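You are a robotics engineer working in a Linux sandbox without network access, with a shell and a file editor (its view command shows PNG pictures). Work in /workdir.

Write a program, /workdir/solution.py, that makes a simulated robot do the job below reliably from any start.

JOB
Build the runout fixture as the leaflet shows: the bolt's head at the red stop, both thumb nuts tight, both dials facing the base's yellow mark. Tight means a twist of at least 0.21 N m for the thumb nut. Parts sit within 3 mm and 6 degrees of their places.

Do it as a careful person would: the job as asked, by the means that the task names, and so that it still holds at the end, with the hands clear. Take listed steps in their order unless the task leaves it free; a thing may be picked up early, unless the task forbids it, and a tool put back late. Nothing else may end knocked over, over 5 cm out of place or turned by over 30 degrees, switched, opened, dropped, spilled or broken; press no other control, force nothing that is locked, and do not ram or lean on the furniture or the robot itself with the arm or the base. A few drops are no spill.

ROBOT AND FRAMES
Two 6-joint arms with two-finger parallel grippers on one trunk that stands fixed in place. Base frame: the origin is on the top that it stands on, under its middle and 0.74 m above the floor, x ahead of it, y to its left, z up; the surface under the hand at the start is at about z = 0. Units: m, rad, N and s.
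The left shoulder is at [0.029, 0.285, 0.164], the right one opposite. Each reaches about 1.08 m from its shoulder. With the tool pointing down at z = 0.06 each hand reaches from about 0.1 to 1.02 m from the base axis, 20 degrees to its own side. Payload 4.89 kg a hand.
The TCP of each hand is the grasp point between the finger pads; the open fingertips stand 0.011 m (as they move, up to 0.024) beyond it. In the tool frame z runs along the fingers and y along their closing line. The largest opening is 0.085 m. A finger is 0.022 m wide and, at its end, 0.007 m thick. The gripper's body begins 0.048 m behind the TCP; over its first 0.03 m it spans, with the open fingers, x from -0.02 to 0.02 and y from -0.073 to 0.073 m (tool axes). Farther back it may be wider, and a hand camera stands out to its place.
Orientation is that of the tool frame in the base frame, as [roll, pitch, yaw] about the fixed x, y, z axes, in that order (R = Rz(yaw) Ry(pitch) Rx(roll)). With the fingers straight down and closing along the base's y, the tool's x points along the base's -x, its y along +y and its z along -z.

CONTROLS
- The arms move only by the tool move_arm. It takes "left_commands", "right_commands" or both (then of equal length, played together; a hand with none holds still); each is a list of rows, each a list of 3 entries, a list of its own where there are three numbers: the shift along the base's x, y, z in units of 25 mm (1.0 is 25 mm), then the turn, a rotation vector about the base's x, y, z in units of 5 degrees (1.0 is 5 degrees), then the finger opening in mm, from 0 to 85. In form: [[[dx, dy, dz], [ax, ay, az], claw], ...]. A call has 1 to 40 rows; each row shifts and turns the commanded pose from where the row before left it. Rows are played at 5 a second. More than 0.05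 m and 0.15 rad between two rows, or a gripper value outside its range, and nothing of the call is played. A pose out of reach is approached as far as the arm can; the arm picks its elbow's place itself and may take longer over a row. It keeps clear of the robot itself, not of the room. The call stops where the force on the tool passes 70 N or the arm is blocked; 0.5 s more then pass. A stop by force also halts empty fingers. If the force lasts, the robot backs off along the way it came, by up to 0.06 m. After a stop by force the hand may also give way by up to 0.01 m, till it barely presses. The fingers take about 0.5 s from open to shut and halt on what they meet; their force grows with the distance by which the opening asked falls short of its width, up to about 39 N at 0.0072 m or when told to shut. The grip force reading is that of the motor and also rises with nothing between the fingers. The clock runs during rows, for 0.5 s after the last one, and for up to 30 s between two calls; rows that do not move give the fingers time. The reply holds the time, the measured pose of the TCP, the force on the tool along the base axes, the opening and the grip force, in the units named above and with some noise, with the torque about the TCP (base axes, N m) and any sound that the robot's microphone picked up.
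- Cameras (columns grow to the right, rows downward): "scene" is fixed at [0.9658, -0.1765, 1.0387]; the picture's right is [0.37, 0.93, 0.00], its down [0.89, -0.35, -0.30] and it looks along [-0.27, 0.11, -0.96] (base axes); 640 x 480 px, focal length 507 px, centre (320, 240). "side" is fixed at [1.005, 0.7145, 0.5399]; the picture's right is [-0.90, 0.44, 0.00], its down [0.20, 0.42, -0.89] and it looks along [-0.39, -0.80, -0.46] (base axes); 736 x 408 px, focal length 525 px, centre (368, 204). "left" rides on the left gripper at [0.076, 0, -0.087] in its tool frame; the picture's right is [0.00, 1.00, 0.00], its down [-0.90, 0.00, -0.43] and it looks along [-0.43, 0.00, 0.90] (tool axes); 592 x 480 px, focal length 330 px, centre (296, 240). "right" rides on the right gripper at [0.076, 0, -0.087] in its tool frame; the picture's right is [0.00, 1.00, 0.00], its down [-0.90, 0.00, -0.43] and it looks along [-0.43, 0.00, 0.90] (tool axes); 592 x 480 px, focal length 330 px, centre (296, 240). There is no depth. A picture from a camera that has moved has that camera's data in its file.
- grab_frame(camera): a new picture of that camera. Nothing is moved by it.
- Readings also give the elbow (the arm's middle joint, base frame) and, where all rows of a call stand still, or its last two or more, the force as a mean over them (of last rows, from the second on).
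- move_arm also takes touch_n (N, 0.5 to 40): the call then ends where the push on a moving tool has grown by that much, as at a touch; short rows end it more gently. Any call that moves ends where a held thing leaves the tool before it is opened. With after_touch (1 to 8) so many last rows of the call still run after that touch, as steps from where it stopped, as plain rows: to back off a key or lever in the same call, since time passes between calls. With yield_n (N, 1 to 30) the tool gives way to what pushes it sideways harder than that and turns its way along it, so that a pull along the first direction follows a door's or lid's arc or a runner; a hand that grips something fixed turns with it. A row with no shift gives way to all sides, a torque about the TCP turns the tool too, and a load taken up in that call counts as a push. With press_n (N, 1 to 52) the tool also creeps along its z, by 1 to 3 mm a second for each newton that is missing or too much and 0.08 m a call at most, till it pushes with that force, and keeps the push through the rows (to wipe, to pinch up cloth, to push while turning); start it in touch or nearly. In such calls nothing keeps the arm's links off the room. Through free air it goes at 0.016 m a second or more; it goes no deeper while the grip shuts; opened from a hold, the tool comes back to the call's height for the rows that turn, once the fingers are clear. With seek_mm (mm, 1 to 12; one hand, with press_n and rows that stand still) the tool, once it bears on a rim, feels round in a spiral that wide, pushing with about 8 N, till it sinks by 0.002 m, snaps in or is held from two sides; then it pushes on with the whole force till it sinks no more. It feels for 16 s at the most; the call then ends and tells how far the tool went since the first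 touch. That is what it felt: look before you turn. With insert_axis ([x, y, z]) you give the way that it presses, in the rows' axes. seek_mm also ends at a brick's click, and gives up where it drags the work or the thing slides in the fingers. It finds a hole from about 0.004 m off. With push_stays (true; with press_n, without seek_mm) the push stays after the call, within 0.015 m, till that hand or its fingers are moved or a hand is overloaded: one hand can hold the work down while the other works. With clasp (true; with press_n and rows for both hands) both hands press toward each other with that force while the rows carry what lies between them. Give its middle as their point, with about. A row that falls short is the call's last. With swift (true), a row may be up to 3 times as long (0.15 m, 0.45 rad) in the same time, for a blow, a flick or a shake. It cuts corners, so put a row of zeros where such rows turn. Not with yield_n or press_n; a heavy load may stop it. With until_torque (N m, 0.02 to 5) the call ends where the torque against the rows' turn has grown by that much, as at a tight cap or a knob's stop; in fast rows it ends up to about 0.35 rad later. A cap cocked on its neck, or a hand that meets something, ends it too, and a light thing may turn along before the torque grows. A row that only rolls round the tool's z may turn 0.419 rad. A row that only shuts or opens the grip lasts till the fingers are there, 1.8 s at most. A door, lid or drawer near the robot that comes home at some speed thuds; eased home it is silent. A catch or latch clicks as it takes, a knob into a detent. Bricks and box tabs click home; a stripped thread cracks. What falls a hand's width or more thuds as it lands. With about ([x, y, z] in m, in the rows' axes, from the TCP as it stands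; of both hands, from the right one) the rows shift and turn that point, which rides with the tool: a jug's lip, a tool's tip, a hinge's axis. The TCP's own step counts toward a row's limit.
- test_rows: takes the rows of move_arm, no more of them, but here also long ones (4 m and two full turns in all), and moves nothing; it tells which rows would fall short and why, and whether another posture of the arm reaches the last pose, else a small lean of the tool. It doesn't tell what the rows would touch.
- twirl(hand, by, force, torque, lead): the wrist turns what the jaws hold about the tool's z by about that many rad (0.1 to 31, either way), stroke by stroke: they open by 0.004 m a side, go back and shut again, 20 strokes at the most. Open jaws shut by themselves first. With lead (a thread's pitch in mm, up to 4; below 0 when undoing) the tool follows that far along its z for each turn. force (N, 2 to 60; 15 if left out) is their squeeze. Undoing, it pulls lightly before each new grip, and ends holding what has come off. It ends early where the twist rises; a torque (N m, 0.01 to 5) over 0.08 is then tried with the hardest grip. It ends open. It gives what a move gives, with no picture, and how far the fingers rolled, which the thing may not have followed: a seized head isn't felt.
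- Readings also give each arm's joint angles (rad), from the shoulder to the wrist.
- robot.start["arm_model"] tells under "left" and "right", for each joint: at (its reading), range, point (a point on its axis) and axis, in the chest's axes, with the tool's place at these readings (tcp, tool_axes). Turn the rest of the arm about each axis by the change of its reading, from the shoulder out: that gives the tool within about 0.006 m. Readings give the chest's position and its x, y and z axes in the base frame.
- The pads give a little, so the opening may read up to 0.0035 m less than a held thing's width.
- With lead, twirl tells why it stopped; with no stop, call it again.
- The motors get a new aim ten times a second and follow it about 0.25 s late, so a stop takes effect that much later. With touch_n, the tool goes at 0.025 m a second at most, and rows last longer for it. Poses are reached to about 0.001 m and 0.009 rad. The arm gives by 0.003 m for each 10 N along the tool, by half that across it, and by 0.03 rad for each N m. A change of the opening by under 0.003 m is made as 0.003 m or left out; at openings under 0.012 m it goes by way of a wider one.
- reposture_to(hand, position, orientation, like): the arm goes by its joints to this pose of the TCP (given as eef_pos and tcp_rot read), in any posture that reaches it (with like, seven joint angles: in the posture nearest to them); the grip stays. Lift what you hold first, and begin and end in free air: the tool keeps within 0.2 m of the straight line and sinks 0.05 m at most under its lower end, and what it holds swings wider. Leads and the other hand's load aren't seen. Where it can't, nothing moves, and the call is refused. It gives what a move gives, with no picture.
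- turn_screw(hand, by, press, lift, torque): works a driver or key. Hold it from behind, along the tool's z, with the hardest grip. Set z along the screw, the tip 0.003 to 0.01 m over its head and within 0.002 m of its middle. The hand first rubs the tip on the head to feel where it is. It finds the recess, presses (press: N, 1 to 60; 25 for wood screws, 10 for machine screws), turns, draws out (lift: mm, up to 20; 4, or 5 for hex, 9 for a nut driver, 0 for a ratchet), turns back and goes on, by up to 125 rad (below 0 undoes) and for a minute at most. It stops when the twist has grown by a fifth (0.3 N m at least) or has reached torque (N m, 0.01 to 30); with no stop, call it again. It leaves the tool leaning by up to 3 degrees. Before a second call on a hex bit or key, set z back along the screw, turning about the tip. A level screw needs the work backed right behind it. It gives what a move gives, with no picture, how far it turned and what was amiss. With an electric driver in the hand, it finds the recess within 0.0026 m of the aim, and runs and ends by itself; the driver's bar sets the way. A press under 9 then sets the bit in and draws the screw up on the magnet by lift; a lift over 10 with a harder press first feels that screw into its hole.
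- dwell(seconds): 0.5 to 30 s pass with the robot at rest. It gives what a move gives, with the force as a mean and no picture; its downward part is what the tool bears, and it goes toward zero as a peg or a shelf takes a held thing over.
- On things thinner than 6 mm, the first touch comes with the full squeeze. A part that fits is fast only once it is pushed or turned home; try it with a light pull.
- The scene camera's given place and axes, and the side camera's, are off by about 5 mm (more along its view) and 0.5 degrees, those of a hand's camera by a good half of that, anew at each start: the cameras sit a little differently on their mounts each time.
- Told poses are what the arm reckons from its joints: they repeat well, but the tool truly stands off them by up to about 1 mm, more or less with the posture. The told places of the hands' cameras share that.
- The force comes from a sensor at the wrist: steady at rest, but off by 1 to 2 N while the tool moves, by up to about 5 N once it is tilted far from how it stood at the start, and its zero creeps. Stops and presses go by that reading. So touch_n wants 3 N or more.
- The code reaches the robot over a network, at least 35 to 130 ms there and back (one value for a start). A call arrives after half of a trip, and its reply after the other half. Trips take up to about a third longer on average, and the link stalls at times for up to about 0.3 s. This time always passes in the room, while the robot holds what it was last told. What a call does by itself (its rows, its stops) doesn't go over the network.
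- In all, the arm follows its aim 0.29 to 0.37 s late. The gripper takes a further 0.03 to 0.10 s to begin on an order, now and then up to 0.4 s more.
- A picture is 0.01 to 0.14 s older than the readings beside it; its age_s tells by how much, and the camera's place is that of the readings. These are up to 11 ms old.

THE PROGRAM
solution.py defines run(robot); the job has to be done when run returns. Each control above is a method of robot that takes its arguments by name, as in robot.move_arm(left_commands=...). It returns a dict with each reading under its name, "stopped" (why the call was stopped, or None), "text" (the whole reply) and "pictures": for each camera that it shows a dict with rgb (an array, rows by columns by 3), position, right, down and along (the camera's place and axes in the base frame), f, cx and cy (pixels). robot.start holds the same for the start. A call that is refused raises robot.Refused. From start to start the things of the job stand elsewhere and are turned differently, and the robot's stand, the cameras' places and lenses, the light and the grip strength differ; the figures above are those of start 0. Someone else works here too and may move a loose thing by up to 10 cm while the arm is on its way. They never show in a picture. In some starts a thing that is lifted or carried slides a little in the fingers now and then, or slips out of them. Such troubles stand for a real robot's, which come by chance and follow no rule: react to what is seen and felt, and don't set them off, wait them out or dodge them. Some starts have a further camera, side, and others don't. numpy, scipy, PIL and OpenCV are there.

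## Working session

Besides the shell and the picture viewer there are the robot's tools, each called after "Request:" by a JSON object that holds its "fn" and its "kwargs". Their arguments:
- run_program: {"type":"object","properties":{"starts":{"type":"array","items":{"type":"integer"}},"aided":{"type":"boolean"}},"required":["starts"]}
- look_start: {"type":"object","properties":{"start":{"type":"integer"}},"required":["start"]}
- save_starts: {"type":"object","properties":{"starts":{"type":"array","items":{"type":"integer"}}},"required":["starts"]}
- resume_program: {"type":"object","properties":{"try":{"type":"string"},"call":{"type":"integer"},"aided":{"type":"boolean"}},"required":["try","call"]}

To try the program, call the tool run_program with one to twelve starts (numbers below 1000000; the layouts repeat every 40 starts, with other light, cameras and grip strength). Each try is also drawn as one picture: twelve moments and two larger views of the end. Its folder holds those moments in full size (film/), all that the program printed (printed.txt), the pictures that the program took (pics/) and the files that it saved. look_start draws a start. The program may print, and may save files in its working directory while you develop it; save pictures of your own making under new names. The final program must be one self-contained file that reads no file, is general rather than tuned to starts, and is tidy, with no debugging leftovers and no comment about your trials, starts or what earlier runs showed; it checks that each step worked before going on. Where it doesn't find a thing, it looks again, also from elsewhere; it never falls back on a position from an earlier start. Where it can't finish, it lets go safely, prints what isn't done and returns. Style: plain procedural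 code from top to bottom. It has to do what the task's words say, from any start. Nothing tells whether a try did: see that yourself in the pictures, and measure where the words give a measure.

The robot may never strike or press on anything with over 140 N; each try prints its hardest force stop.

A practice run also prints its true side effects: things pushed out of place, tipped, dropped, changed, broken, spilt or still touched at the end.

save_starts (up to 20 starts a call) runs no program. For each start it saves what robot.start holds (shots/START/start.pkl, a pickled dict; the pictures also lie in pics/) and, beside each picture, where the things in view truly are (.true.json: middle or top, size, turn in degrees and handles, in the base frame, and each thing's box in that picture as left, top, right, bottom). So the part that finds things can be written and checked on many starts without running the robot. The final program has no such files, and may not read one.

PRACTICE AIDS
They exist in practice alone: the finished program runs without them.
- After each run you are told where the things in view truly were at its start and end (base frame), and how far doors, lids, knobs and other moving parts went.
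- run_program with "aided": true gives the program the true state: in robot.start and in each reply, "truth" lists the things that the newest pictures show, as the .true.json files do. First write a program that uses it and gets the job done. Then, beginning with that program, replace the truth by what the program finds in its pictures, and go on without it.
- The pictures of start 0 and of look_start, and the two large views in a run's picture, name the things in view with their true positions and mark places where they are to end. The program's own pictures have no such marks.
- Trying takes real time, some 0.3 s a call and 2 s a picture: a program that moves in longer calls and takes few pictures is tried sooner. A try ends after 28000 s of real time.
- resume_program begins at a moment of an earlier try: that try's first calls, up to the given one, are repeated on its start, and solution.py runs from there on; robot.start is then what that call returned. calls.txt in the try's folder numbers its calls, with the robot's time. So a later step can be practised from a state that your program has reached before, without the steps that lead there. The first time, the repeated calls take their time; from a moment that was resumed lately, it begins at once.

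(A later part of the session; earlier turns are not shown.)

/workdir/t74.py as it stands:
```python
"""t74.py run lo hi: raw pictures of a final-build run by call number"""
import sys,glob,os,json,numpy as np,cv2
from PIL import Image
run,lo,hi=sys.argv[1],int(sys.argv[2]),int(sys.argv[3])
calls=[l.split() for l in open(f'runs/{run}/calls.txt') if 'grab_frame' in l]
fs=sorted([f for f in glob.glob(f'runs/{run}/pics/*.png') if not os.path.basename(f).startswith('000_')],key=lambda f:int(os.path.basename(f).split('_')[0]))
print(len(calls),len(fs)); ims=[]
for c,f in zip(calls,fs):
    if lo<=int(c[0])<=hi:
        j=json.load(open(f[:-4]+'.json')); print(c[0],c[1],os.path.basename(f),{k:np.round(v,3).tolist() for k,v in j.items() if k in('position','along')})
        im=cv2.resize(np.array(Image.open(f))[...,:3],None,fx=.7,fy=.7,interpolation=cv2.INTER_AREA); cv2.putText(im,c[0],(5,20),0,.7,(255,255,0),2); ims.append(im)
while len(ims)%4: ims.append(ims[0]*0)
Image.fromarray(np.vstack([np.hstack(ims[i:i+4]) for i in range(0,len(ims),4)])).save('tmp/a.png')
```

View /workdir/tmp/a.png

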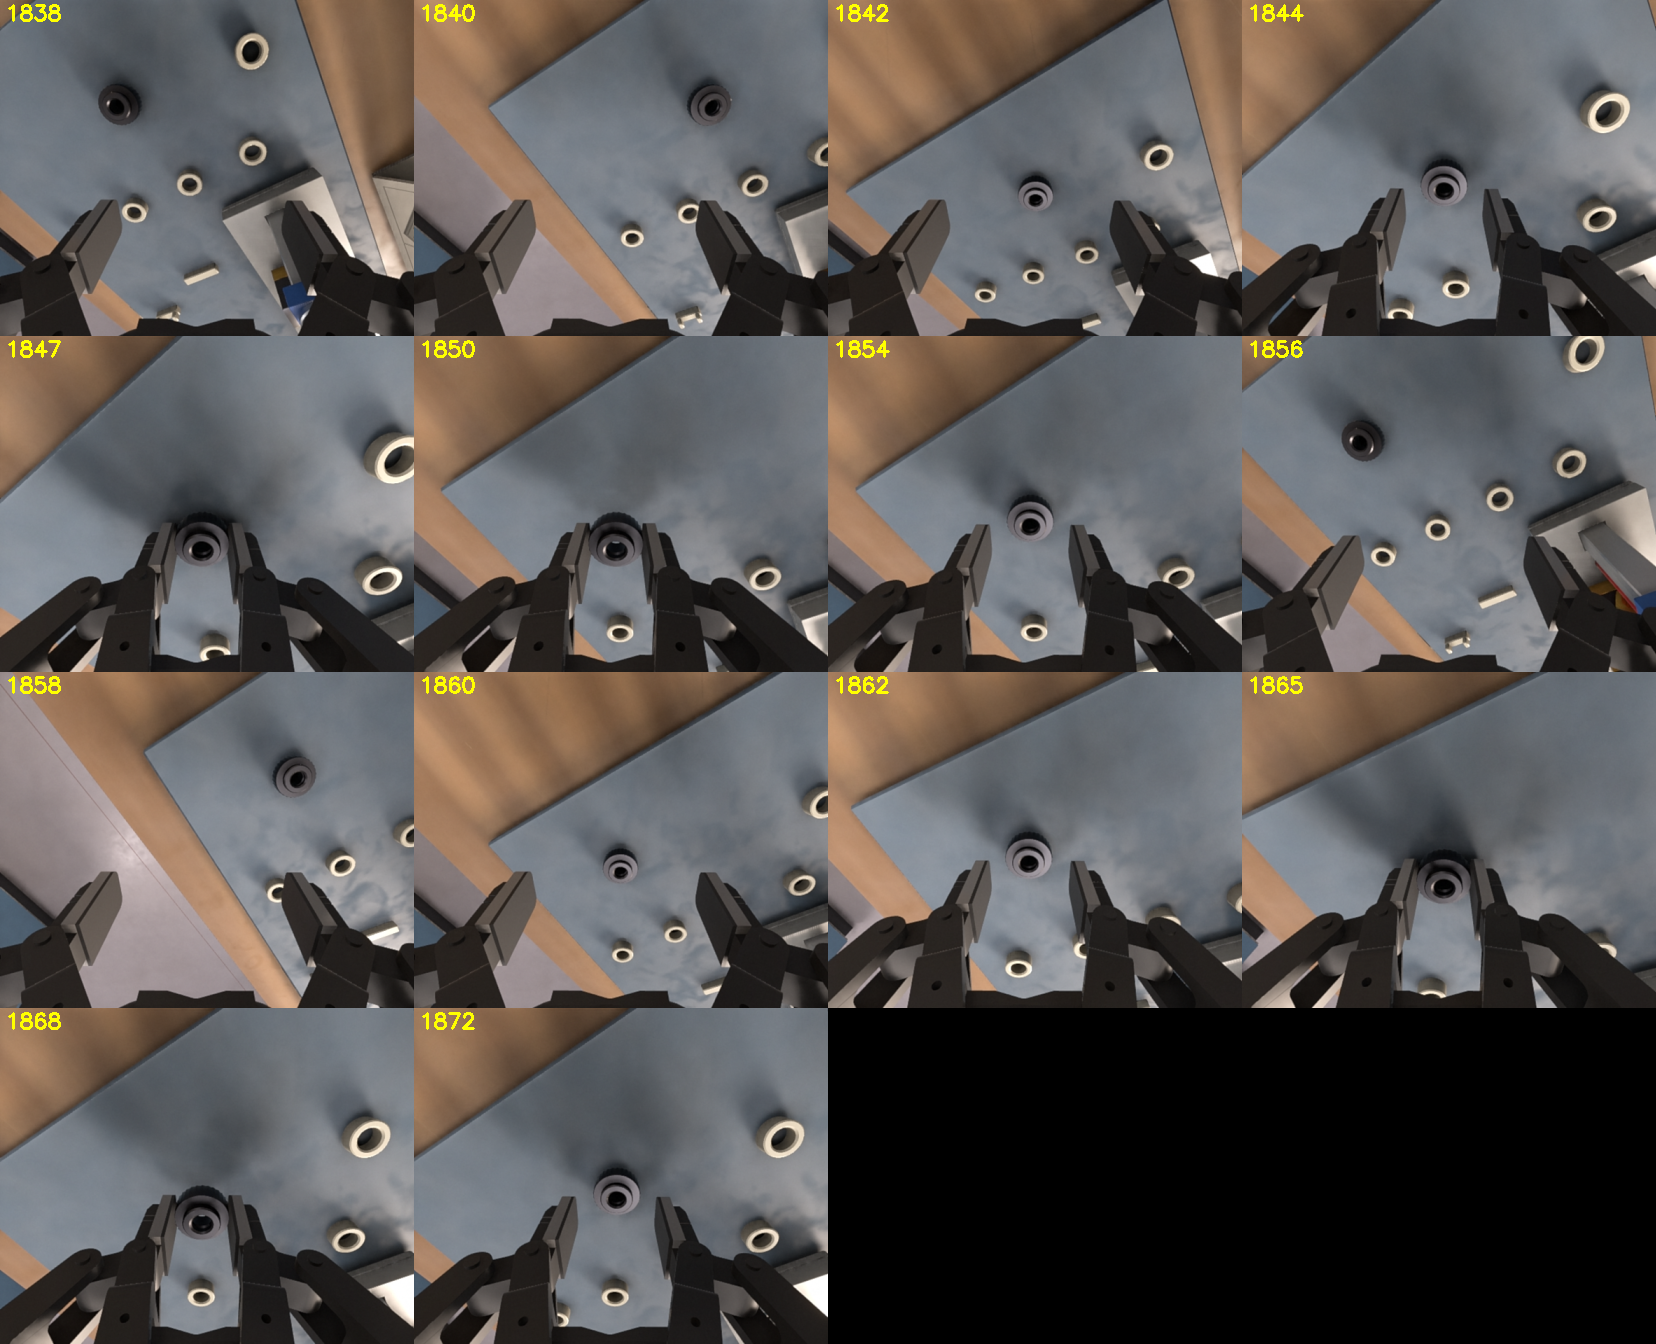

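```bash
cd /workdir; cat src/c_parts.py
```

```text
# ---------------------------------------------------------------- the kit

ALONG_X = spin(Y, 90) @ spin(Z, 90)
ALONG_Y = spin(X, -90)
MAT_TOP, BASE_TOP = 10, 30


def rod(diameter, low, high, x=0, y=0, place=EYE, **options):
    return prism(circle(diameter, x, y, 24 if diameter > 15 else 16), low, high, place, **options)


def holes(diameter, places, z, facing=1):
    return [mark(circle(diameter, x, y, 24 if diameter > 15 else 16), z, facing) for x, y in places]


def through_holes(diameter, places, half):
    return holes(diameter, places, half) + holes(diameter, places, -half, -1)


def ring(outer, inner, height):
    return shape([rod(outer, 0, height)], holes(inner, [(0, 0)], height))


PAIR = [(0, -20), (0, 20)]
BASE = shape([block((-45, 45), (-155, 155), (MAT_TOP, BASE_TOP))],
             holes(13.4, [(20, 62), (-20, 62), (20, -62), (-20, -62), (0, -100)], BASE_TOP)
             + [mark(rectangle(21.6, 21.6, 0, y), BASE_TOP) for y in (-130, 130)])
DOWEL = shape([rod(12, -15.7, 15.7), rod(9.6, -17, 17)])
RISER = shape([block((-15, 15), (-32, 32), (-6, 6))], through_holes(13.7, PAIR, 6))
VEE = shape([prism([(0, -14), (32, -14), (32, 14), (14.5, 14), (0, -0.5)], -15, 15, ALONG_X),
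             prism([(0, -14), (0, -0.5), (-14.5, 14), (-32, 14), (-32, -14)], -15, 15, ALONG_X)],
            holes(13.7, PAIR, -14, -1))
VEE.edges = VEE.edges[(abs(VEE.edges[:, 3]) < 0.9) | (abs(VEE.edges[:, 1]) > MM)]
VEE.edges[(abs(VEE.edges[:, 3]) > 0.9) & (abs(VEE.edges[:, 1]) < 20 * MM), 12] = 1
STOP = shape([rod(14, -20, 31.2), rod(12.4, -32, 32)])
BOLT = shape([rod(15.7, -75, 83.3, place=ALONG_Y), rod(12, 83.3, 85, place=ALONG_Y), rod(22, -85, -84.2, place=ALONG_Y),
              prism(circle(27.4, sides=6), -84.2, -75.6, ALONG_Y)])
COLUMN = shape([block((-10, 10), (-10, 10), (-55, 27)), rod(10, 27, 53.5), rod(8.4, 53.5, 55)])
BRIDGE = shape([block((-15, 15), (-145, 145), (-6, 6))],
               through_holes(11, [(0, -130), (0, 130)], 6) + through_holes(8.7, [(0, -33), (0, 33)], 6))
WASHER = shape([rod(26, -2, 2)], through_holes(11, [(0, 0)], 2))
NUT = shape([rod(28, -3, 8), rod(18, -8, -3)], through_holes(11.5, [(0, 0)], 8))
DIAL = shape([rod(*step, place=ALONG_X) for step in ((49.7, -9, -8), (51.8, -8, 6), (53.8, 6, 8.8), (47.3, 8.8, 10.6))]
             + [rod(7, 25.5, 35), rod(11.6, -31, -25.5), rod(8, -48.7, -31), rod(4, -67, -48.7)])
STEM = Record(solids=DIAL.solids, radius=DIAL.radius, edges=DIAL.edges[norm(DIAL.edges[:, 1:3]) > 27.5 * MM])
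POST = ring(22, 9, 40)
LEAN = spin(Y, -30)
LEAFLET = shape([block((-3, 0), (-213, 213), (0, 306), place=LEAN), block((-187, -5), (-213, 213), (0, 3), skin=3)]
                + [prism([(-5, 0), (-125, 208), (-180, 0)], y - 2, y + 2, spin(X, 90), skin=3) for y in (-130, 130)],
                [mark(rectangle(404, height, 0, 141), 0, 1, LEAN @ ALONG_X) for height in (266, 89)])
LEAFLET.edges = LEAFLET.edges[apply(inverse(LEAN), LEAFLET.edges[:, :3])[:, 0] > -MM]

# The mat and its holders, in the bench frame: the base's middle at table height, x toward its yellow mark.
MAT = (-73, 213), (-358, 358)
RINGS = [(x, -195) for x in (-5, 55, 115, 175)]
POSTS = [(-15, 225), (-15, 315)]
SOCKETS = [(100, 197), (170, 197)]
PEGS = [(100, 265), (170, 265)]
HOLDERS = ([(shape([block(*MAT, (0, MAT_TOP))]), EYE), (BASE, EYE)]
           + [(ring(22, 14, 10), shift(x, y, MAT_TOP)) for x, y in RINGS + [(-35, -262)]]
           + [(POST, shift(x, y, MAT_TOP)) for x, y in POSTS]
           + [(shape([block((-16, 16), (-16, 16), (0, 14))]), shift(x, y, MAT_TOP)) for x, y in SOCKETS]
           + [(shape([rod(18, 0, 8), rod(9, 8, 12)]), shift(x, y, MAT_TOP)) for x, y in PEGS]
           + [(shape([block((-22, 22), (-6, 6), (0, 14))]), shift(105, y, MAT_TOP)) for y in (-87, 87)]
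           + [(shape([block((-15, 15), (-6, 6), (0, 15))]), shift(175, y, MAT_TOP)) for y in (-48, 48)])


def hold(place, width, across, up, cost=0):
    """A place for the pads: they close along the place's y and should cover the patch in its x and z."""
    return Record(place=place, width=width, cost=cost,
                  patch=apply(place, lattice(steps(*across, 2), [0], steps(*up, 1)) * MM))


def kind(model, count, sure, rests, fold, flips, holds, homes=()):
    """sure: the least score of a true fit. rests: the model's axes that point up when it lies still. fold: how many
    turns about z look alike (24: round). flips: whether it is the same upside down. homes: its places in holders."""
    turns = [spin(Z, 360 * k / fold) for k in range(fold)]
    return Record(model=model, count=count, sure=sure, rests=rests, round=fold == 24, turns=turns, holds=holds,
                  homes=homes, alike=turns + [spin(Y, 180) @ turn for turn in turns if flips])


CROSS = spin(Z, 90)
ASKEW_ON_PEG = [spin(Z, yaw) @ shift(5, 0, -1.5) @ spin(Y, 30) for yaw in range(0, 360, 45)]
KINDS = {
    "bridge": kind(BRIDGE, 1, 0.4, [Z], 2, True, [hold(CROSS, 30, (-11, 11), (-5, 6))], [shift(105, 0, 24)]),
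    "bolt": kind(BOLT, 1, 0.3, [Z], 1, True, [hold(CROSS, 16, (-11, 11), (-6, 6))], [shift(175, 0, 26)]),
    "column": kind(COLUMN, 2, 0.3, [Z, X], 4, False, [hold(EYE, 20, (-10, 10), (3, 27))],
                   [shift(x, y, 65) for x, y in SOCKETS]),
    "stop": kind(STOP, 1, 0.35, [Z, X], 24, False, [hold(EYE, 14, (0, 0), (12, 32)), hold(ALONG_Y, 64, (-4, 4), (-4, 4), 2)],
                 [shift(-35, -262, 42)]),
    "washer": kind(WASHER, 2, 0.38, [Z], 24, True, [hold(EYE, 26, (0, 0), (-3.5, 2))],
                   [shift(x, y, 20) @ way for x, y in PEGS for way in [EYE] + ASKEW_ON_PEG]),
    "dial": kind(DIAL, 2, 0.3, [X, -X], 1, False, [hold(shift(0.9, 0, 0) @ CROSS, 19, (-11, 11), (-4, 24), -1)]
                 + [hold(spin(X, turn), 54, (-9, 9), (-2, 2), (turn / 50) ** 2) for turn in range(-45, 46, 15)],
                 [shift(x, y, 81) @ spin(Z, yaw) for x, y in POSTS for yaw in range(0, 180, 15)]),
    "riser": kind(RISER, 2, 0.4, [Z, X], 2, True, [hold(CROSS, 30, (-11, 11), (-3.5, 6)),
                                                   hold(EYE, 64, (-11, 11), (-3.5, 6)),
                                                   hold(shift(0, 21, 0) @ CROSS, 30, (-11, 11), (-3.5, 6), 3)]),
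    "vee": kind(VEE, 2, 0.33, [Z, X, -Z, Y], 2, False, [hold(CROSS, 30, (-11, 11), (-10, 0)),
                                                        hold(EYE, 64, (-11, 11), (-6, 12)),
                                                        hold(shift(0, 21, 0) @ CROSS, 30, (-10, 10), (-6, 12), 3)]),
    "nut": kind(NUT, 2, 0.36, [Z, X, -Z], 24, False, [hold(EYE, 28, (0, 0), (-3, 8))]),
    "dowel": kind(DOWEL, 4, 0.27, [Z, X], 24, True, [hold(EYE, 12, (0, 0), (1, 16)), hold(ALONG_Y, 34, (-4, 4), (-4, 4), 2)],
                  [shift(x, y, 27) for x, y in RINGS]),
}
PERCHES = {"dial": [unit(Y + 0.45 * Z)]}  # further axes that may point up
LOOK_ALIKE = {"vee": [spin(Y, turn) for turn in (-20, 20, 90, 180, 270)],
              "nut": [spin(Y, 180), spin(Y, 180) @ shift(0, 0, -5)],
              "column": [shift(0, 0, z) @ spin(Y, turn) for z in (-28, 0, 28) for turn in (0, 180)]
              + [shift(0, 0, -55) @ spin(axis, 9) @ shift(0, 0, 55) for axis in (X, Y, -X, -Y)],
              "dial": [spin(X, turn) for turn in range(6, 360, 6)] + [spin(a, turn) for a in (Y, Z) for turn in (-12, 12)]}

# The leaflet's steps in their order, each with the pose in which the part is to end.
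STEPS = ([("dowel", shift(x, y, 35)) for y in (-62, 62) for x in (-20, 20)]
         + [("riser", shift(0, y, 36) @ CROSS) for y in (-62, 62)]
         + [("vee", shift(0, y, 56) @ CROSS) for y in (-62, 62)]
         + [("stop", shift(0, -100, 50)), ("bolt", shift(0, -7.7, 67))]
         + [("column", shift(0, y, 73)) for y in (-130, 130)]
         + [("bridge", shift(0, 0, 106))]
         + [("washer", shift(0, y, 114)) for y in (-130, 130)]
         + [("nut", shift(0, y, 124)) for y in (-130, 130)]
         + [("dial", shift(0, y, 143)) for y in (-33, 33)])
```

```bash
cd /workdir; python t74.py 040_start142 478 560 | cut -c1-150; cp tmp/a.png tmp/b1.png; grep -n "def failures" -A14 src/*.py; grep -n "def forget" -A22 src/*.py; grep -n "slipped" -B12 -A10 src/g_move.py
```

```text
713 713
479 925.3 526_left.png {'position': [0.442, -0.156, 0.253], 'along': [-0.093, -0.41, -0.908]}
481 930.1 528_left.png {'position': [0.54, 0.308, 0.192], 'along': [-0.135, -0.411, -0.902]}
483 932.3 530_left.png {'position': [0.664, 0.268, 0.192], 'along': [-0.14, -0.409, -0.902]}
485 934.1 532_left.png {'position': [0.626, 0.358, 0.184], 'along': [-0.14, -0.409, -0.902]}
487 937.1 534_left.png {'position': [0.612, 0.332, 0.145], 'along': [-0.114, -0.412, -0.904]}
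490 940.6 537_left.png {'position': [0.612, 0.331, 0.123], 'along': [-0.113, -0.413, -0.904]}
495 951.8 543_left.png {'position': [0.461, 0.238, 0.269], 'along': [0.215, 0.373, -0.902]}
497 954.8 545_left.png {'position': [0.634, 0.138, 0.27], 'along': [0.215, 0.373, -0.903]}
499 957.7 547_left.png {'position': [0.491, 0.091, 0.256], 'along': [0.216, 0.373, -0.902]}
501 961.4 549_left.png {'position': [0.48, 0.17, 0.269], 'along': [0.373, -0.213, -0.903]}
503 964.4 551_left.png {'position': [0.58, 0.343, 0.269], 'along': [0.374, -0.212, -0.903]}
505 967.2 553_left.png {'position': [0.431, 0.313, 0.256], 'along': [0.374, -0.212, -0.903]}
507 973.8 555_left.png {'position': [0.561, 0.3, 0.192], 'along': [0.386, -0.19, -0.903]}
509 975.9 557_left.png {'position': [0.504, 0.184, 0.192], 'along': [0.388, -0.187, -0.902]}
511 977.7 559_left.png {'position': [0.466, 0.274, 0.183], 'along': [0.388, -0.188, -0.902]}
513 981.2 561_left.png {'position': [0.498, 0.269, 0.146], 'along': [0.36, -0.231, -0.904]}
516 984.5 564_left.png {'position': [0.497, 0.269, 0.122], 'along': [0.363, -0.23, -0.903]}
519 988.5 567_left.png {'position': [0.424, 0.257, 0.145], 'along': [0.377, -0.212, -0.902]}
523 993.8 571_left.png {'position': [0.423, 0.257, 0.146], 'along': [0.377, -0.212, -0.902]}
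525 997.9 573_left.png {'position': [0.494, 0.292, 0.192], 'along': [0.37, -0.217, -0.903]}
527 999.9 575_left.png {'position': [0.429, 0.18, 0.192], 'along': [0.371, -0.216, -0.903]}
529 1002.2 578_left.png {'position': [0.398, 0.272, 0.232], 'along': [0.371, -0.217, -0.903]}
531 1007.0 580_left.png {'position': [0.421, 0.249, 0.147], 'along': [0.393, -0.169, -0.904]}
534 1010.1 583_left.png {'position': [0.421, 0.249, 0.123], 'along': [0.394, -0.169, -0.904]}
537 1014.1 586_left.png {'position': [0.493, 0.257, 0.146], 'along': [0.375, -0.216, -0.902]}
541 1019.4 590_left.png {'position': [0.492, 0.257, 0.146], 'along': [0.375, -0.216, -0.901]}
543 1023.4 592_left.png {'position': [0.499, 0.178, 0.193], 'along': [0.369, -0.209, -0.906]}
545 1025.5 594_left.png {'position': [0.564, 0.291, 0.193], 'along': [0.368, -0.21, -0.906]}
547 1027.3 596_left.png {'position': [0.467, 0.272, 0.184], 'along': [0.372, -0.21, -0.904]}
549 1031.2 598_left.png {'position': [0.498, 0.263, 0.146], 'along': [0.346, -0.25, -0.904]}
552 1035.0 601_left.png {'position': [0.498, 0.264, 0.123], 'along': [0.346, -0.25, -0.904]}
555 1038.9 604_left.png {'position': [0.424, 0.257, 0.146], 'along': [0.37, -0.216, -0.904]}
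559 1044.2 608_left.png {'position': [0.424, 0.257, 0.146], 'along': [0.373, -0.216, -0.902]}
src/f_room.py:34:def failures(room, arm, pose):
src/f_room.py-35-    """How often something has gone wrong with this hand at, above or below about this pose."""
src/f_room.py-36-    gaps = [gap(pose, other) for name, other in room.shunned if name == arm.name]
src/f_room.py-37-    return sum(norm(by[:2]) < 0.02 and norm(turn) < 0.35 for by, turn in gaps)
src/f_room.py-38-
src/f_room.py-39-
src/f_room.py-40-def fingertip(width):
src/f_room.py-41-    """How far the fingertips stand beyond the TCP at this opening, in millimetres."""
src/f_room.py-42-    return np.sqrt(57.5 ** 2 - (width / 2 - 5.5) ** 2) - 33
src/f_room.py-43-
src/f_room.py-44-
src/f_room.py-45-@lru_cache(None)
src/f_room.py-46-def fingers(opening, shut):
src/f_room.py-47-    """The solids that the fingers sweep between two openings (mm), in the tool frame."""
src/f_room.py-48-    inner, outer, tip, root = shut / 2, opening / 2, fingertip(shut), fingertip(opening)
src/e_find.py:187:def forget(job, part, why):
src/e_find.py-188-    """Strikes a part off the map, so that it is looked for again, and believed less readily at the same spot."""
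src/e_find.py-189-    job.things = others_than(job, part)
src/e_find.py-190-    job.doubted.append(part)
src/e_find.py-191-    job.searches = [(part.pose[:3, 3], 60), (None, 0.03), (part.pose[:3, 3], 15)]
src/e_find.py-192-    return Trouble(f"the {part.name} {why}")
src/e_find.py-193-
src/e_find.py-194-
src/e_find.py-195-def missing(job, name):
src/e_find.py-196-    return KINDS[name].count - sum(t.name == name for t in job.things)
src/e_find.py-197-
src/e_find.py-198-
src/e_find.py-199-def accept(job, guesses, views, surer):
src/e_find.py-200-    """Adds the guesses that fit best as loose parts, while parts of their kind are missing. Returns the near misses."""
src/e_find.py-201-    fits = [(name, *fit_part(name, pose, views, job.things))
src/e_find.py-202-            for name, pose in guesses if overlap(name, pose, job.things) < 0.3]
src/e_find.py-203-    fits = [Record(name=name, pose=pose, odd=0, doubt=KINDS[name].sure - score
src/e_find.py-204-                   + 0.03 * sum(t.name == name and norm(gap(t.pose, pose)[0]) < 8 * MM for t in job.doubted))
src/e_find.py-205-            for name, pose, score in fits]
src/e_find.py-206-    while fits:
src/e_find.py-207-        best = min(fits, key=lambda each: each.doubt + each.odd)
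src/e_find.py-208-        if best.doubt + best.odd > -surer:
src/e_find.py-209-            break
51-            break
52-    trace(job, arm, reply, rows, options)  # dev
53-    if any(knock in (reply["stopped"] or "") for knock in KNOCKS):
54-        job.surveyed, job.disturbed = False, True
55-    by, turn = gap(arm.aim, arm.told)
56-    adrift = reply["stopped"] or "press_n" in options or norm(by) > 4 * MM or norm(turn) > 0.03
57-    arm.aim = arm.told if adrift else moved(arm.aim, 0.2 * by, 0.2 * turn)
58-    if "press_n" in options and not reply["stopped"]:
59-        arm.aim = moved(arm.aim, -GIVE * max(0, arm.force[2]) * Z)
60-    if arm.load and arm.width < 3:
61-        part, arm.load = arm.load, None
62-        part.pose = arm.pose @ inverse(arm.grip)
63:        raise forget(job, part, "slipped out of the fingers")
64-    if arm.load and abs(arm.width - arm.grip_width) > 4:
65-        arm.grip_width = arm.width
66-        raise Trouble(f"the {arm.load.name} has turned in the fingers")
67-    return reply["stopped"]
68-
69-
70-def aimed(arm):
71-    return inverse(arm.bench) @ arm.aim
72-
73-
```

View /workdir/tmp/b1.png

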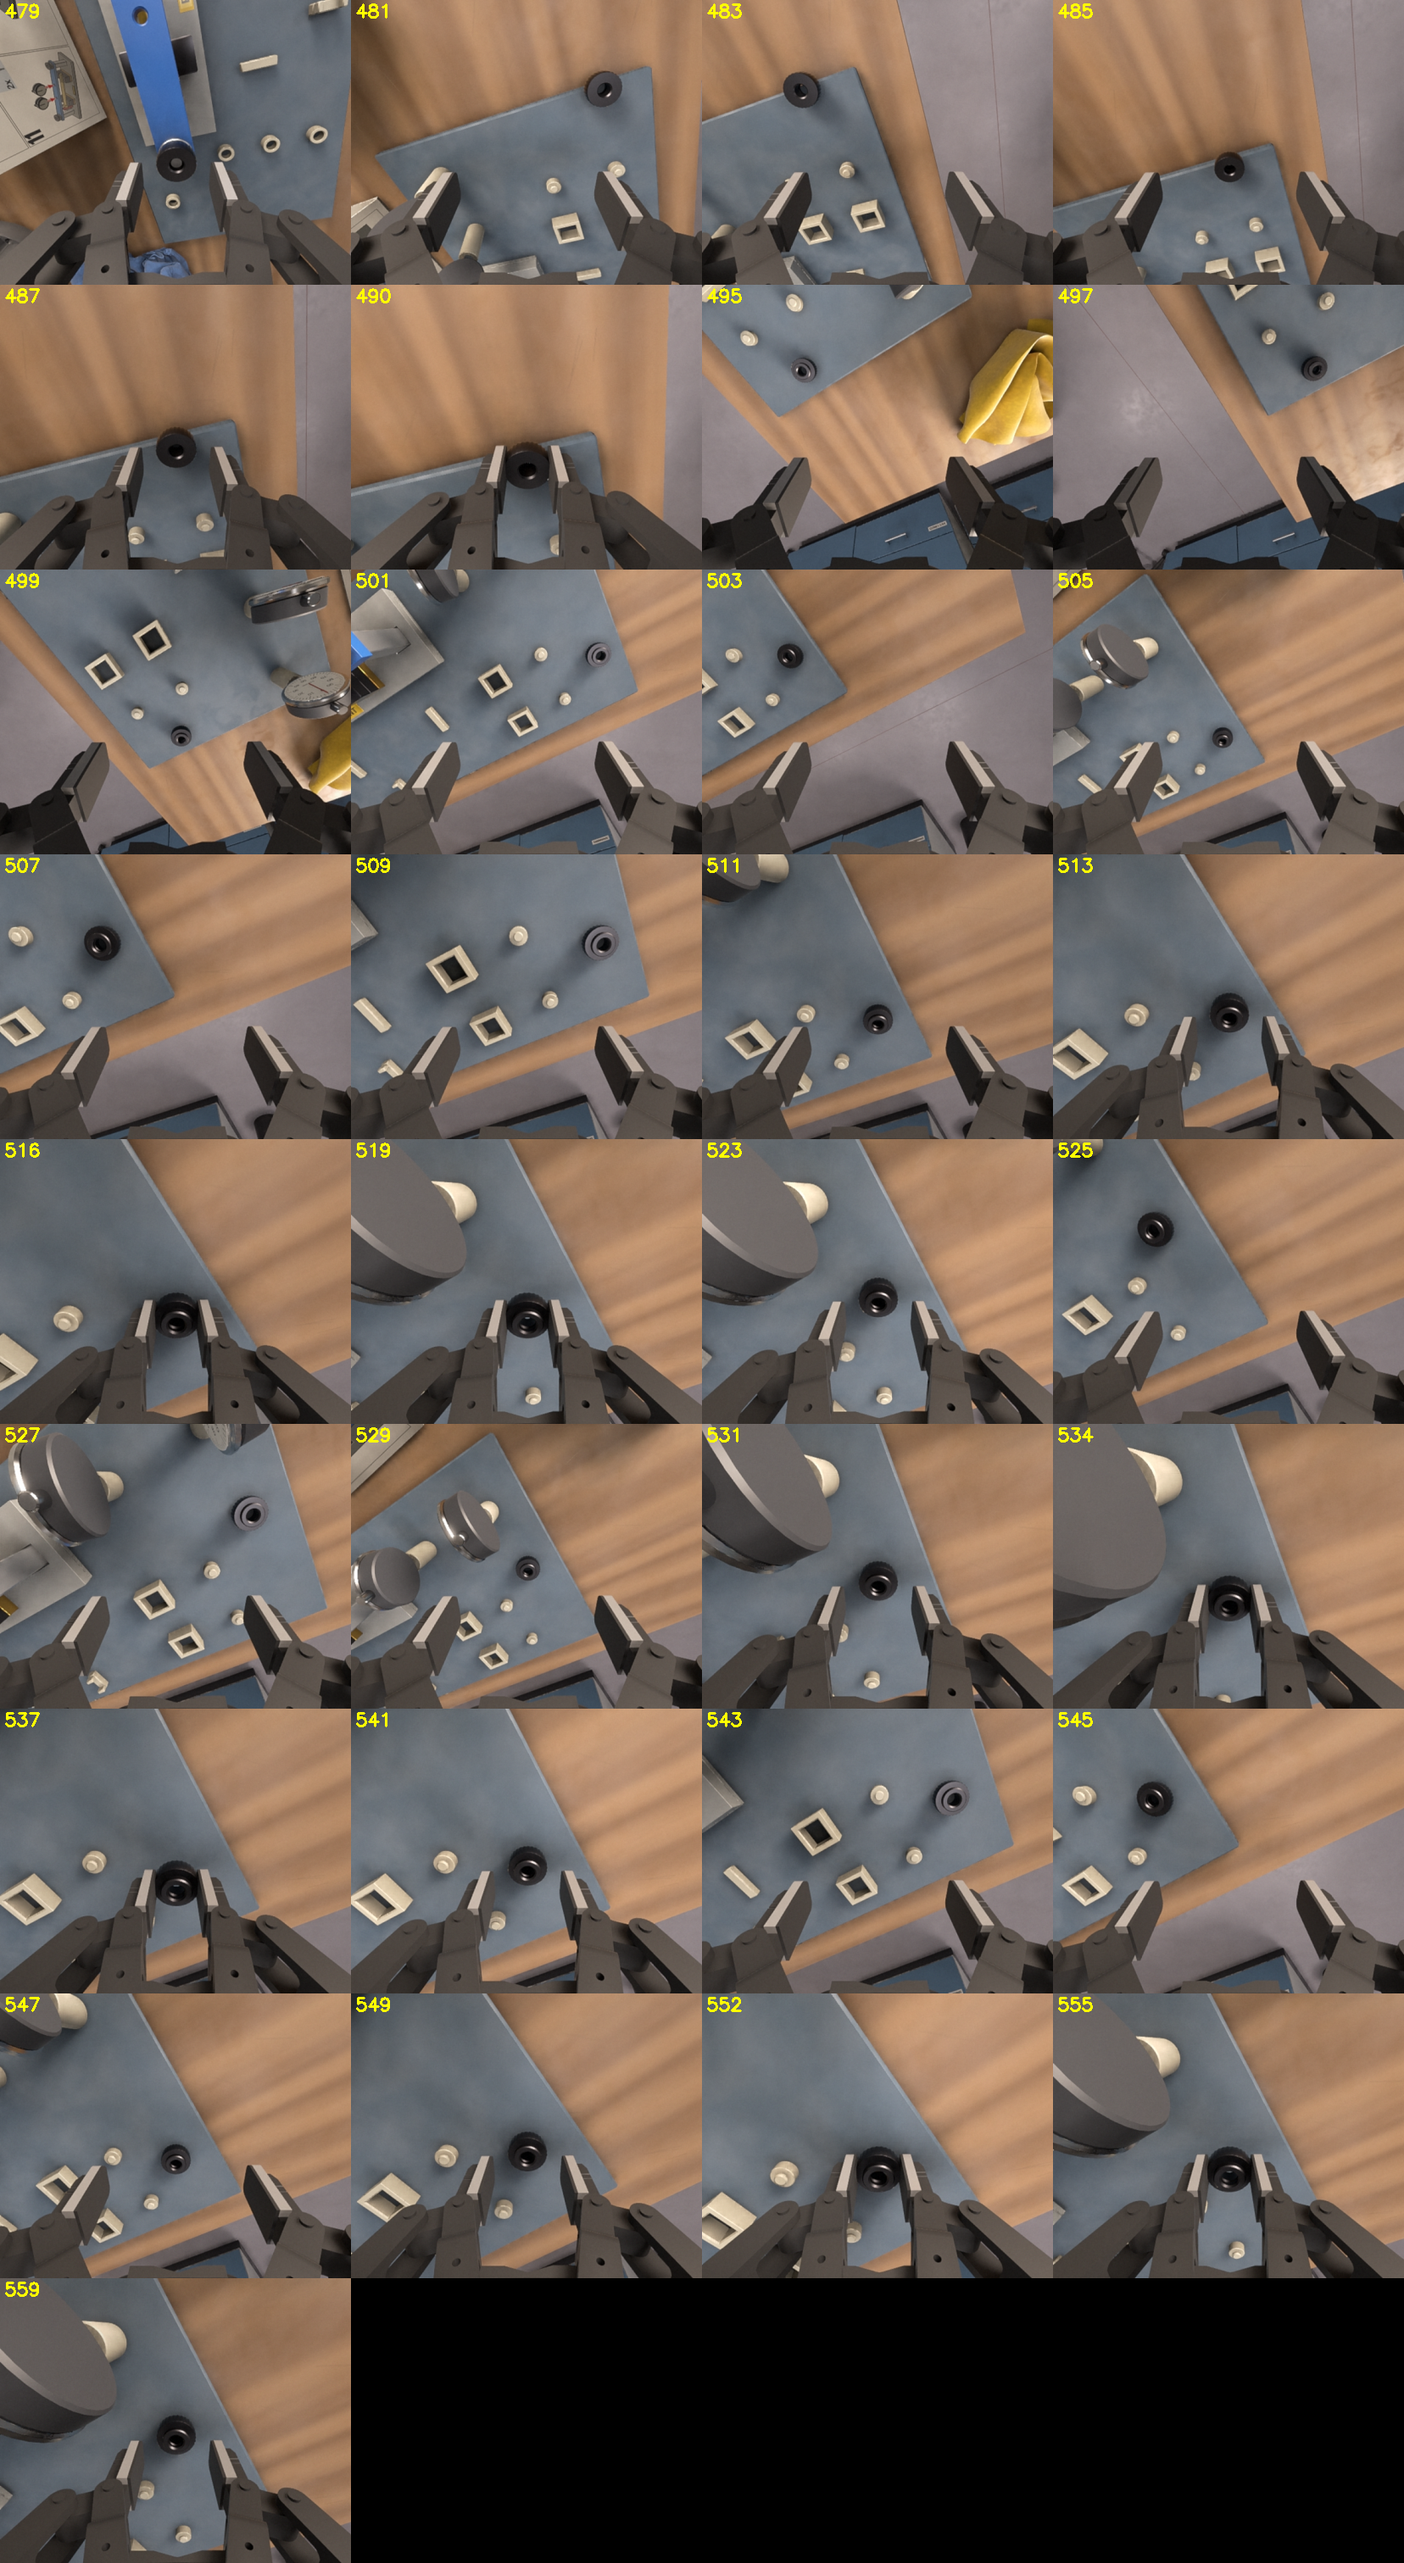

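```bash
cd /workdir; cat t82.py fin.py dev.py; cat src/dev_hooks.py; cat build.py; cat tmp/x_knock.py; ls shots | tr '\n' ' '
```

```text
from fin import *
job,V=final_views('037_start134',134,lambda c:c<8)
leaf=find_leaflet(V[1])[0]
st=dict(calls=494,things=[(n,g,'set') for n,g in STEPS[:14]]+[('leaflet',leaf,'fixed')],cloths=[],searches=[],doubted=[],shunned=[],home=job.arms[0].bench@leaf,arms=[{k:v for k,v in vars(a).items() if k!='load'} for a in job.arms])
pickle.dump(st,open('tmp/state134.pkl','wb')); print(leaf[:3,3]*1000)
"""views of a final-build run, calibrated offline"""
from dev import *
import json
def final_views(run,start,keep,n=78):
    S=pickle.load(open(f'shots/{start}/start.pkl','rb'))
    arms=[make_arm(S,'right',-1),make_arm(S,'left',1)]
    calls=[int(l.split()[0]) for l in open(f'runs/{run}/calls.txt') if 'grab_frame' in l]
    fs=sorted([f for f in glob.glob(f'runs/{run}/pics/*.png') if not os.path.basename(f).startswith('000_')],key=lambda f:int(os.path.basename(f).split('_')[0]))
    V=[]
    for c,f in zip(calls,fs):
        if c>n and not keep(c): continue
        j=json.load(open(f[:-4]+'.json')); j['rgb']=np.array(Image.open(f))[...,:3].copy(); a=arms['left' in f]
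        corners=[apply(inverse(a.mount),s.corners) for s in fingers(87,85)]
        v=make_view(j,camera_pose(j),[k[:,:2]/np.maximum(k[:,2:],.01) for k in corners]); v.open[-50:]=0
        v.told=camera_pose(j)@inverse(a.told_mount); v.arm=a; v.call=c; V.append(v)
    b0,s=find_base(V[0])
    for a in arms:
        vs=[v for v in V if v.arm is a and v.call<=n]
        a.mount,b,s=calibrate(vs,[inverse(b0)@v.told for v in vs],a.told_mount,[]); a.bench=b0@b
        a.pose=inverse(a.bench)@a.told
    for v in V: v.pose=inverse(v.arm.bench)@v.told@v.arm.mount
    job=Record(things=[thing('holder',m,p,'fixed') for m,p in HOLDERS],doubted=[],shunned=[],searches=[],arms=arms)
    return job,[v for v in V if keep(v.call)]
import glob,pickle,time,tools,sys
exec(''.join(open(f).read() for f in sorted(glob.glob('/workdir/src/[a-j]_*.py'))))
MOUNT0=np.eye(4); MOUNT0[:3,:3]=Rotation.from_matrix(np.array([[0,1,0],[-.9025,0,-.4305],[-.4305,0,.9025]]).T).as_matrix(); MOUNT0[:3,3]=[.0763,0,-.0874]
BL=[np.array([[-1,.15],[1,.15],[1,1],[-1,1]])]
def toolpose(p):
    t=tools.camT(p['pic'])@inverse(MOUNT0); t[:3,:3]=Rotation.from_matrix(t[:3,:3]).as_matrix(); t[:3,3]=p['r'][p['cam']+'_eef_pos']; return t
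def dataset(n,verbose=False):
    P=pickle.load(open(f'/workdir/data/{n}.pkl','rb')); out=[]; bases={}
    for h in('right','left'):
        Q=[p for p in P if p['cam']==h]; T=[toolpose(p) for p in Q]; V=[make_view(p['pic'],t@MOUNT0,BL) for p,t in zip(Q,T)]
        low=np.array([.25,-.4]); vol=edge_volume(V[:1],low,np.array([.7,.4]),.035)
        c=search(BASE,[spin(Z,a) for a in range(-20,21,2)],vol,low,1)[0]
        c,s=fit(BASE,c,V[:1],freedom=np.eye(6)[[0,1,5]])
        idx=[i for i,p in enumerate(Q) if p['tag'] in('base',)]
        m,b,sc=calibrate([V[i] for i in idx],[T[i] for i in idx],MOUNT0,c)
        if verbose: print(n,h,np.round(c[:3,3]*1000,1),round(s,2),np.round(b[:3,3]*1000,1),np.round(np.degrees(gap(EYE,b)[1][2]),2),np.round(np.r_[gap(MOUNT0,m)]*1000,1),round(sc,2))
        for v,t,p in zip(V,T,Q): v.pose=inverse(b)@t@m; v.tag=p['tag']; v.hand=h
        out+=V; bases[h]=b
    return out,bases
def draw(v,things,sc=2,im=None):
    if im is None: im=cv2.resize(v.rgb,None,fx=sc,fy=sc,interpolation=cv2.INTER_CUBIC)
    for m,pose in things:
        for p in project(v,visible_edges(v,m,pose)[:,:3]): cv2.circle(im,(int(round((p[0]+.5)*sc-.5)),int(round((p[1]+.5)*sc-.5))),int(sc>1),(0,255,0),-1)
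    return im
def crop(v,m,pose,size=240,r=None,over=True):
    r=r or m.radius*1.3+.008; p=project(v,pose[:3,3]); R=r*v.f/norm(v.pose[:3,3]-pose[:3,3]); k=size/2/R
    im=cv2.warpAffine(v.rgb,np.array([[k,0,size/2-p[0]*k],[0,k,size/2-p[1]*k]]),(size,size),flags=cv2.INTER_CUBIC)
    if over:
        for q in (project(v,visible_edges(v,m,pose)[:,:3])-p)*k+size/2: cv2.circle(im,(int(round(q[0])),int(round(q[1]))),1,(0,255,0),-1)
    return im
SETS=[1,3,40,42,44,45,46,47,48,49,51,54]
def world(n):
    th,cl,B=pickle.load(open(f'/workdir/tmp/world{n}.pkl','rb')); r=tools.load(n%40)
    job=Record(things=[thing('holder',m,p,'fixed') for m,p in HOLDERS]+[thing(k,LEAFLET,p,'fixed') if k=='leaflet' else thing(k,KINDS[k].model,p,'loose') for k,p in th],clutter=cl,shunned=[],doubted=[],searches=[],arms=[make_arm(r,'right',-1),make_arm(r,'left',1)])
    for a in job.arms: a.bench=B[a.name]
    return job
GOALS=[('dowel',shift(x,y,35)) for y in(-62,62) for x in(-20,20)]+[('riser',shift(0,y,36)@spin(Z,90)) for y in(-62,62)]+[('vee',shift(0,y,56)@spin(Z,90)) for y in(-62,62)]+[('stop',shift(0,-100,50)),('bolt',shift(0,-8,66.8))]+[('column',shift(0,y,73)) for y in(-130,130)]+[('bridge',shift(0,0,106))]+[('washer',shift(0,y,117.5)) for y in(-130,130)]+[('nut',shift(0,y,124)) for y in(-130,130)]+[('dial',shift(0,y,143.5)) for y in(-33,33)]
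from PIL import Image
import os
def runviews(run,calls=None):
    D=pickle.load(open(f'/workdir/runs/{run}/views.pkl','rb')); out={}
    fs=sorted([f for f in glob.glob(f'/workdir/runs/{run}/pics/*.png') if f.endswith(('left.png','right.png'))],key=lambda f:int(os.path.basename(f).split('_')[0]))[-len(D):]
    for d,f in zip(D,fs):
        assert d['arm'] in f
        if calls is not None and not (calls(d) if callable(calls) else d['call'] in calls): continue
        corners=[apply(inverse(d['mount']),s.corners) for s in fingers(round(d['width'])+2,round(d['width']))]
        v=make_view(dict(rgb=np.array(Image.open(f))[...,:3].copy(),f=d['f'],cx=d['centre'][0]+.5,cy=d['centre'][1]+.5),inverse(d['bench'])@d['told']@d['mount'],[c[:,:2]/np.maximum(c[:,2:],.01) for c in corners])
        v.open[-50:]=0; v.d=Record(**d); v.call=d['call']; out[d['call']]=v
    return out
def things_of(v): return [thing('holder',m,p,'fixed') for m,p in HOLDERS]+[thing(n,LEAFLET if n=='leaflet' else KINDS[n].model,p,s) for n,p,s in v.d.things]
def note(*a): pass
np.set_printoptions(suppress=True,linewidth=200,precision=1)
def load_state(f):
    s=pickle.load(open(f,'rb'))
    job=Record(things=[thing('holder',m,p,'fixed') for m,p in HOLDERS]+[thing(n,LEAFLET if n=='leaflet' else KINDS[n].model,p,st) for n,p,st in s['things']],arms=[Record(load=None,**a) for a in s['arms']],shunned=[],doubted=[],searches=[])
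    job.things+=[thing('cloth',Record(solids=[],edges=np.zeros((0,13)),skin=np.float64(k),radius=0),EYE,'fixed') for k in s.get('cloths',[])]
    job.leaflet=[t for t in job.things if t.name=='leaflet'][0]
    return job


# ---- development hooks
import pickle as _pickle, base64 as _b64, time as _time, traceback as _tb, builtins as _bi, resource as _res, os as _os
np.set_printoptions(suppress=True, linewidth=220, precision=1)
_S = Record(calls=0, views=[], time=0, truth=None, setbacks=0, log=None, last=None)


def print(*a):
    _S.log = _S.log or open("log.txt", "w")
    line = " ".join(str(x) for x in a)
    _S.log.write(line + "\n"); _S.log.flush()
    if line.startswith(("Stopped", "Not fitted", "The fix", "END", "Traceback", "While clear")):
        _bi.print(line[-600:])


class _Counted:
    def __init__(self, robot):
        self.robot, self.start, self.Refused = robot, robot.start, robot.Refused

    def __getattr__(self, name):
        def call(**k):
            _S.calls += 1
            r = getattr(self.robot, name)(**k)
            _S.time = r.get("time", _S.time)
            _S.truth = r.get("truth", _S.truth)
            _S.last = r
            return r
        return call


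def trace(job, arm, reply, rows, options):
    short = norm(gap(arm.aim, arm.told)[0]) > 4 * MM
    if options or reply["stopped"] or VERBOSE or short:
        extra = reply["text"] if VERBOSE > 1 or "seek_mm" in options or short and not options else ""
        extra = " ".join(l for l in extra.split("\n") if not l.startswith(("left_", "right_", "chest", "time")))
        print(f"  #{_S.calls} t{_S.time:.0f} {arm.name[0]} n{len(rows)} {options} at{arm.pose[:3, 3] * 1000} err{gap(arm.aim, arm.told)[0] * 1000} F{arm.force} T{arm.torque * 100} g{arm.squeeze} w{arm.width:.1f} {reply['stopped'] or ''} {extra}")


def note(what, name, pose, was, score):
    by, turn = gap(was, pose)
    print(f"  #{_S.calls} t{_S.time:.0f} {what} {name} at{pose[:3, 3] * 1000} d{by * 1000} r{np.degrees(turn)} s{score:.2f}" + (f" up{pose[2, :3]}" if what.startswith("found") else ""))


def _things(job):
    return [(t.name, t.pose, t.state) for t in job.things if t.name not in ("holder", "cloth")]


def keep_view(job, arm, view):
    _S.views.append(dict(call=_S.calls, arm=arm.name, told=view.told, f=view.f, centre=view.centre, width=arm.width, grip=arm.grip if arm.load else None,
                         load=arm.load and arm.load.name, bench=arm.bench, mount=arm.mount, things=_things(job), truth=_S.truth))


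def checkpoint(job):
    tick_off(job)
    state = dict(calls=_S.calls, things=_things(job), cloths=[t.model.skin.astype(np.float16) for t in job.things if t.name == "cloth"], searches=job.searches,
                 doubted=[(t.name, t.pose, t.state) for t in job.doubted], shunned=job.shunned, home=job.leaflet_home, arms=[{k: v for k, v in vars(a).items() if k != "load"} for a in job.arms])
    _pickle.dump(state, open(f"state{_S.calls}.pkl", "wb"))
    _pickle.dump(_S.views, open("views.pkl", "wb"))
    print(f"CHECKPOINT call {_S.calls} done {len(STEPS) - len(steps_left(job))} t{_S.time:.0f} cpu{_time.process_time():.0f} missing {[n for n in KINDS if missing(job, n)]}")


def restore(job):
    if not STATE:
        return None
    state = _pickle.loads(_b64.b64decode(STATE))
    _S.calls = state["calls"]
    job.searches, job.shunned = state.get("searches", []), state.get("shunned", [])
    job.doubted = [thing(n, KINDS[n].model, p, s) for n, p, s in state.get("doubted", [])]
    job.things = [thing("holder", m, p, "fixed") for m, p in HOLDERS] + [thing(n, LEAFLET if n == "leaflet" else KINDS[n].model, p, s) for n, p, s in state["things"]]
    job.things += [thing("cloth", Record(solids=[], edges=np.zeros((0, 13)), skin=np.float64(s), radius=0), EYE, "fixed") for s in state.get("cloths", [])]
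    job.arms = [Record(load=None, **a) for a in state["arms"]]
    job.leaflet = [t for t in job.things if t.name == "leaflet"][0]
    job.leaflet_home, job.surveyed = state.get("home", job.leaflet.pose), True
    if job.leaflet_home[0, 3] < 0:
        job.leaflet_home = job.arms[0].bench @ job.leaflet_home
    for t in job.things:
        if t.state == "set":
            t.tight = True
            t.pose = min((g for n, g in STEPS if n == t.name), key=lambda g: norm(gap(g, t.pose)[0]))
    return True


_make_arm, _run, _build, _tighten = make_arm, run, build, tighten


def make_arm(start, name, side):
    return None if STATE else _make_arm(start, name, side)


def build(job):
    if QUICK:
        for name, goal in STEPS:
            if name == "nut":
                goal[2, 3] += 7.5 * MM
    restore(job)
    _build(job)


def tighten(job, arm, target):
    if not QUICK:
        return _tighten(job, arm, target)
    twirl(job, arm, 5)
    arm.load.tight = True


def setback(job):
    _S.setbacks += 1
    print(f"   (at #{_S.calls} t{_S.time:.0f})")
    if _S.setbacks > MOST_SETBACKS:
        raise Stuck("dev: too many setbacks")


def truths(r, job):
    T = r.get("truth")
    if not T:
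        return []
    T = T["things"] if isinstance(T, dict) else T
    back = inverse(job.arms[0].bench)
    yaw = np.degrees(gap(EYE, job.arms[0].bench)[1][2])
    return [(t["name"], apply(back, np.array(t["centre"])) * 1000, t.get("tilt"), round((t.get("yaw") or 0) - yaw)) for t in T if "centre" in t]


def finished(job):
    if "truth" in job.robot.start:
        for t in truths(job.robot.grab_frame(camera="scene"), job):
            print("TRUE", *t)


def run(robot):
    try:
        _run(_Counted(robot))
    except Exception:
        print(_tb.format_exc())
    _pickle.dump(_S.views, open("views.pkl", "wb"))
    print(f"END call {_S.calls} t{_S.time:.0f} cpu{_time.process_time():.0f} setbacks {_S.setbacks} mem {_res.getrusage(0).ru_maxrss // 1000} cores {_os.cpu_count()}")
"""build.py [final] [state=runs/X/stateN.pkl] [last=N] [verbose=N] [extra=file]"""
import sys,glob,base64,re
a=dict((x.split('=')+[1])[:2] for x in sys.argv[1:])
s=''.join(open(f).read() for f in sorted(glob.glob('/workdir/src/[a-z]_*.py')))
if 'final' in a:
    s=''.join(l for l in s.splitlines(True) if not l.rstrip().endswith('# dev'))
else:
    st=base64.b64encode(open(a['state'],'rb').read()) if 'state' in a else None
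    s+=open('/workdir/src/dev_hooks.py').read()+f"\nVERBOSE={a.get('verbose',0)}\nMOST_SETBACKS={a.get('setbacks',4)}\nQUICK={a.get('quick',0)}\nLAST_STEP={a.get('last',99)}\nSTATE={st!r}\n"
    if 'extra' in a: s+=open(a['extra']).read()
compile(s,'solution.py','exec'); open('/workdir/solution.py','w').write(s); print(s.count('\n'),'lines')

_restore = restore
def restore(job):
    _restore(job)
    job.surveyed, job.disturbed = False, True
    for a in job.arms:
        read(a, job.robot.start); a.aim = a.told
    return True
0 1 10 11 12 126 13 134 14 15 16 17 18 19 2 20 21 22 23 24 25 26 27 28 29 3 30 31 32 33 34 35 36 37 38 39 4 5 6 7 8 9 
```

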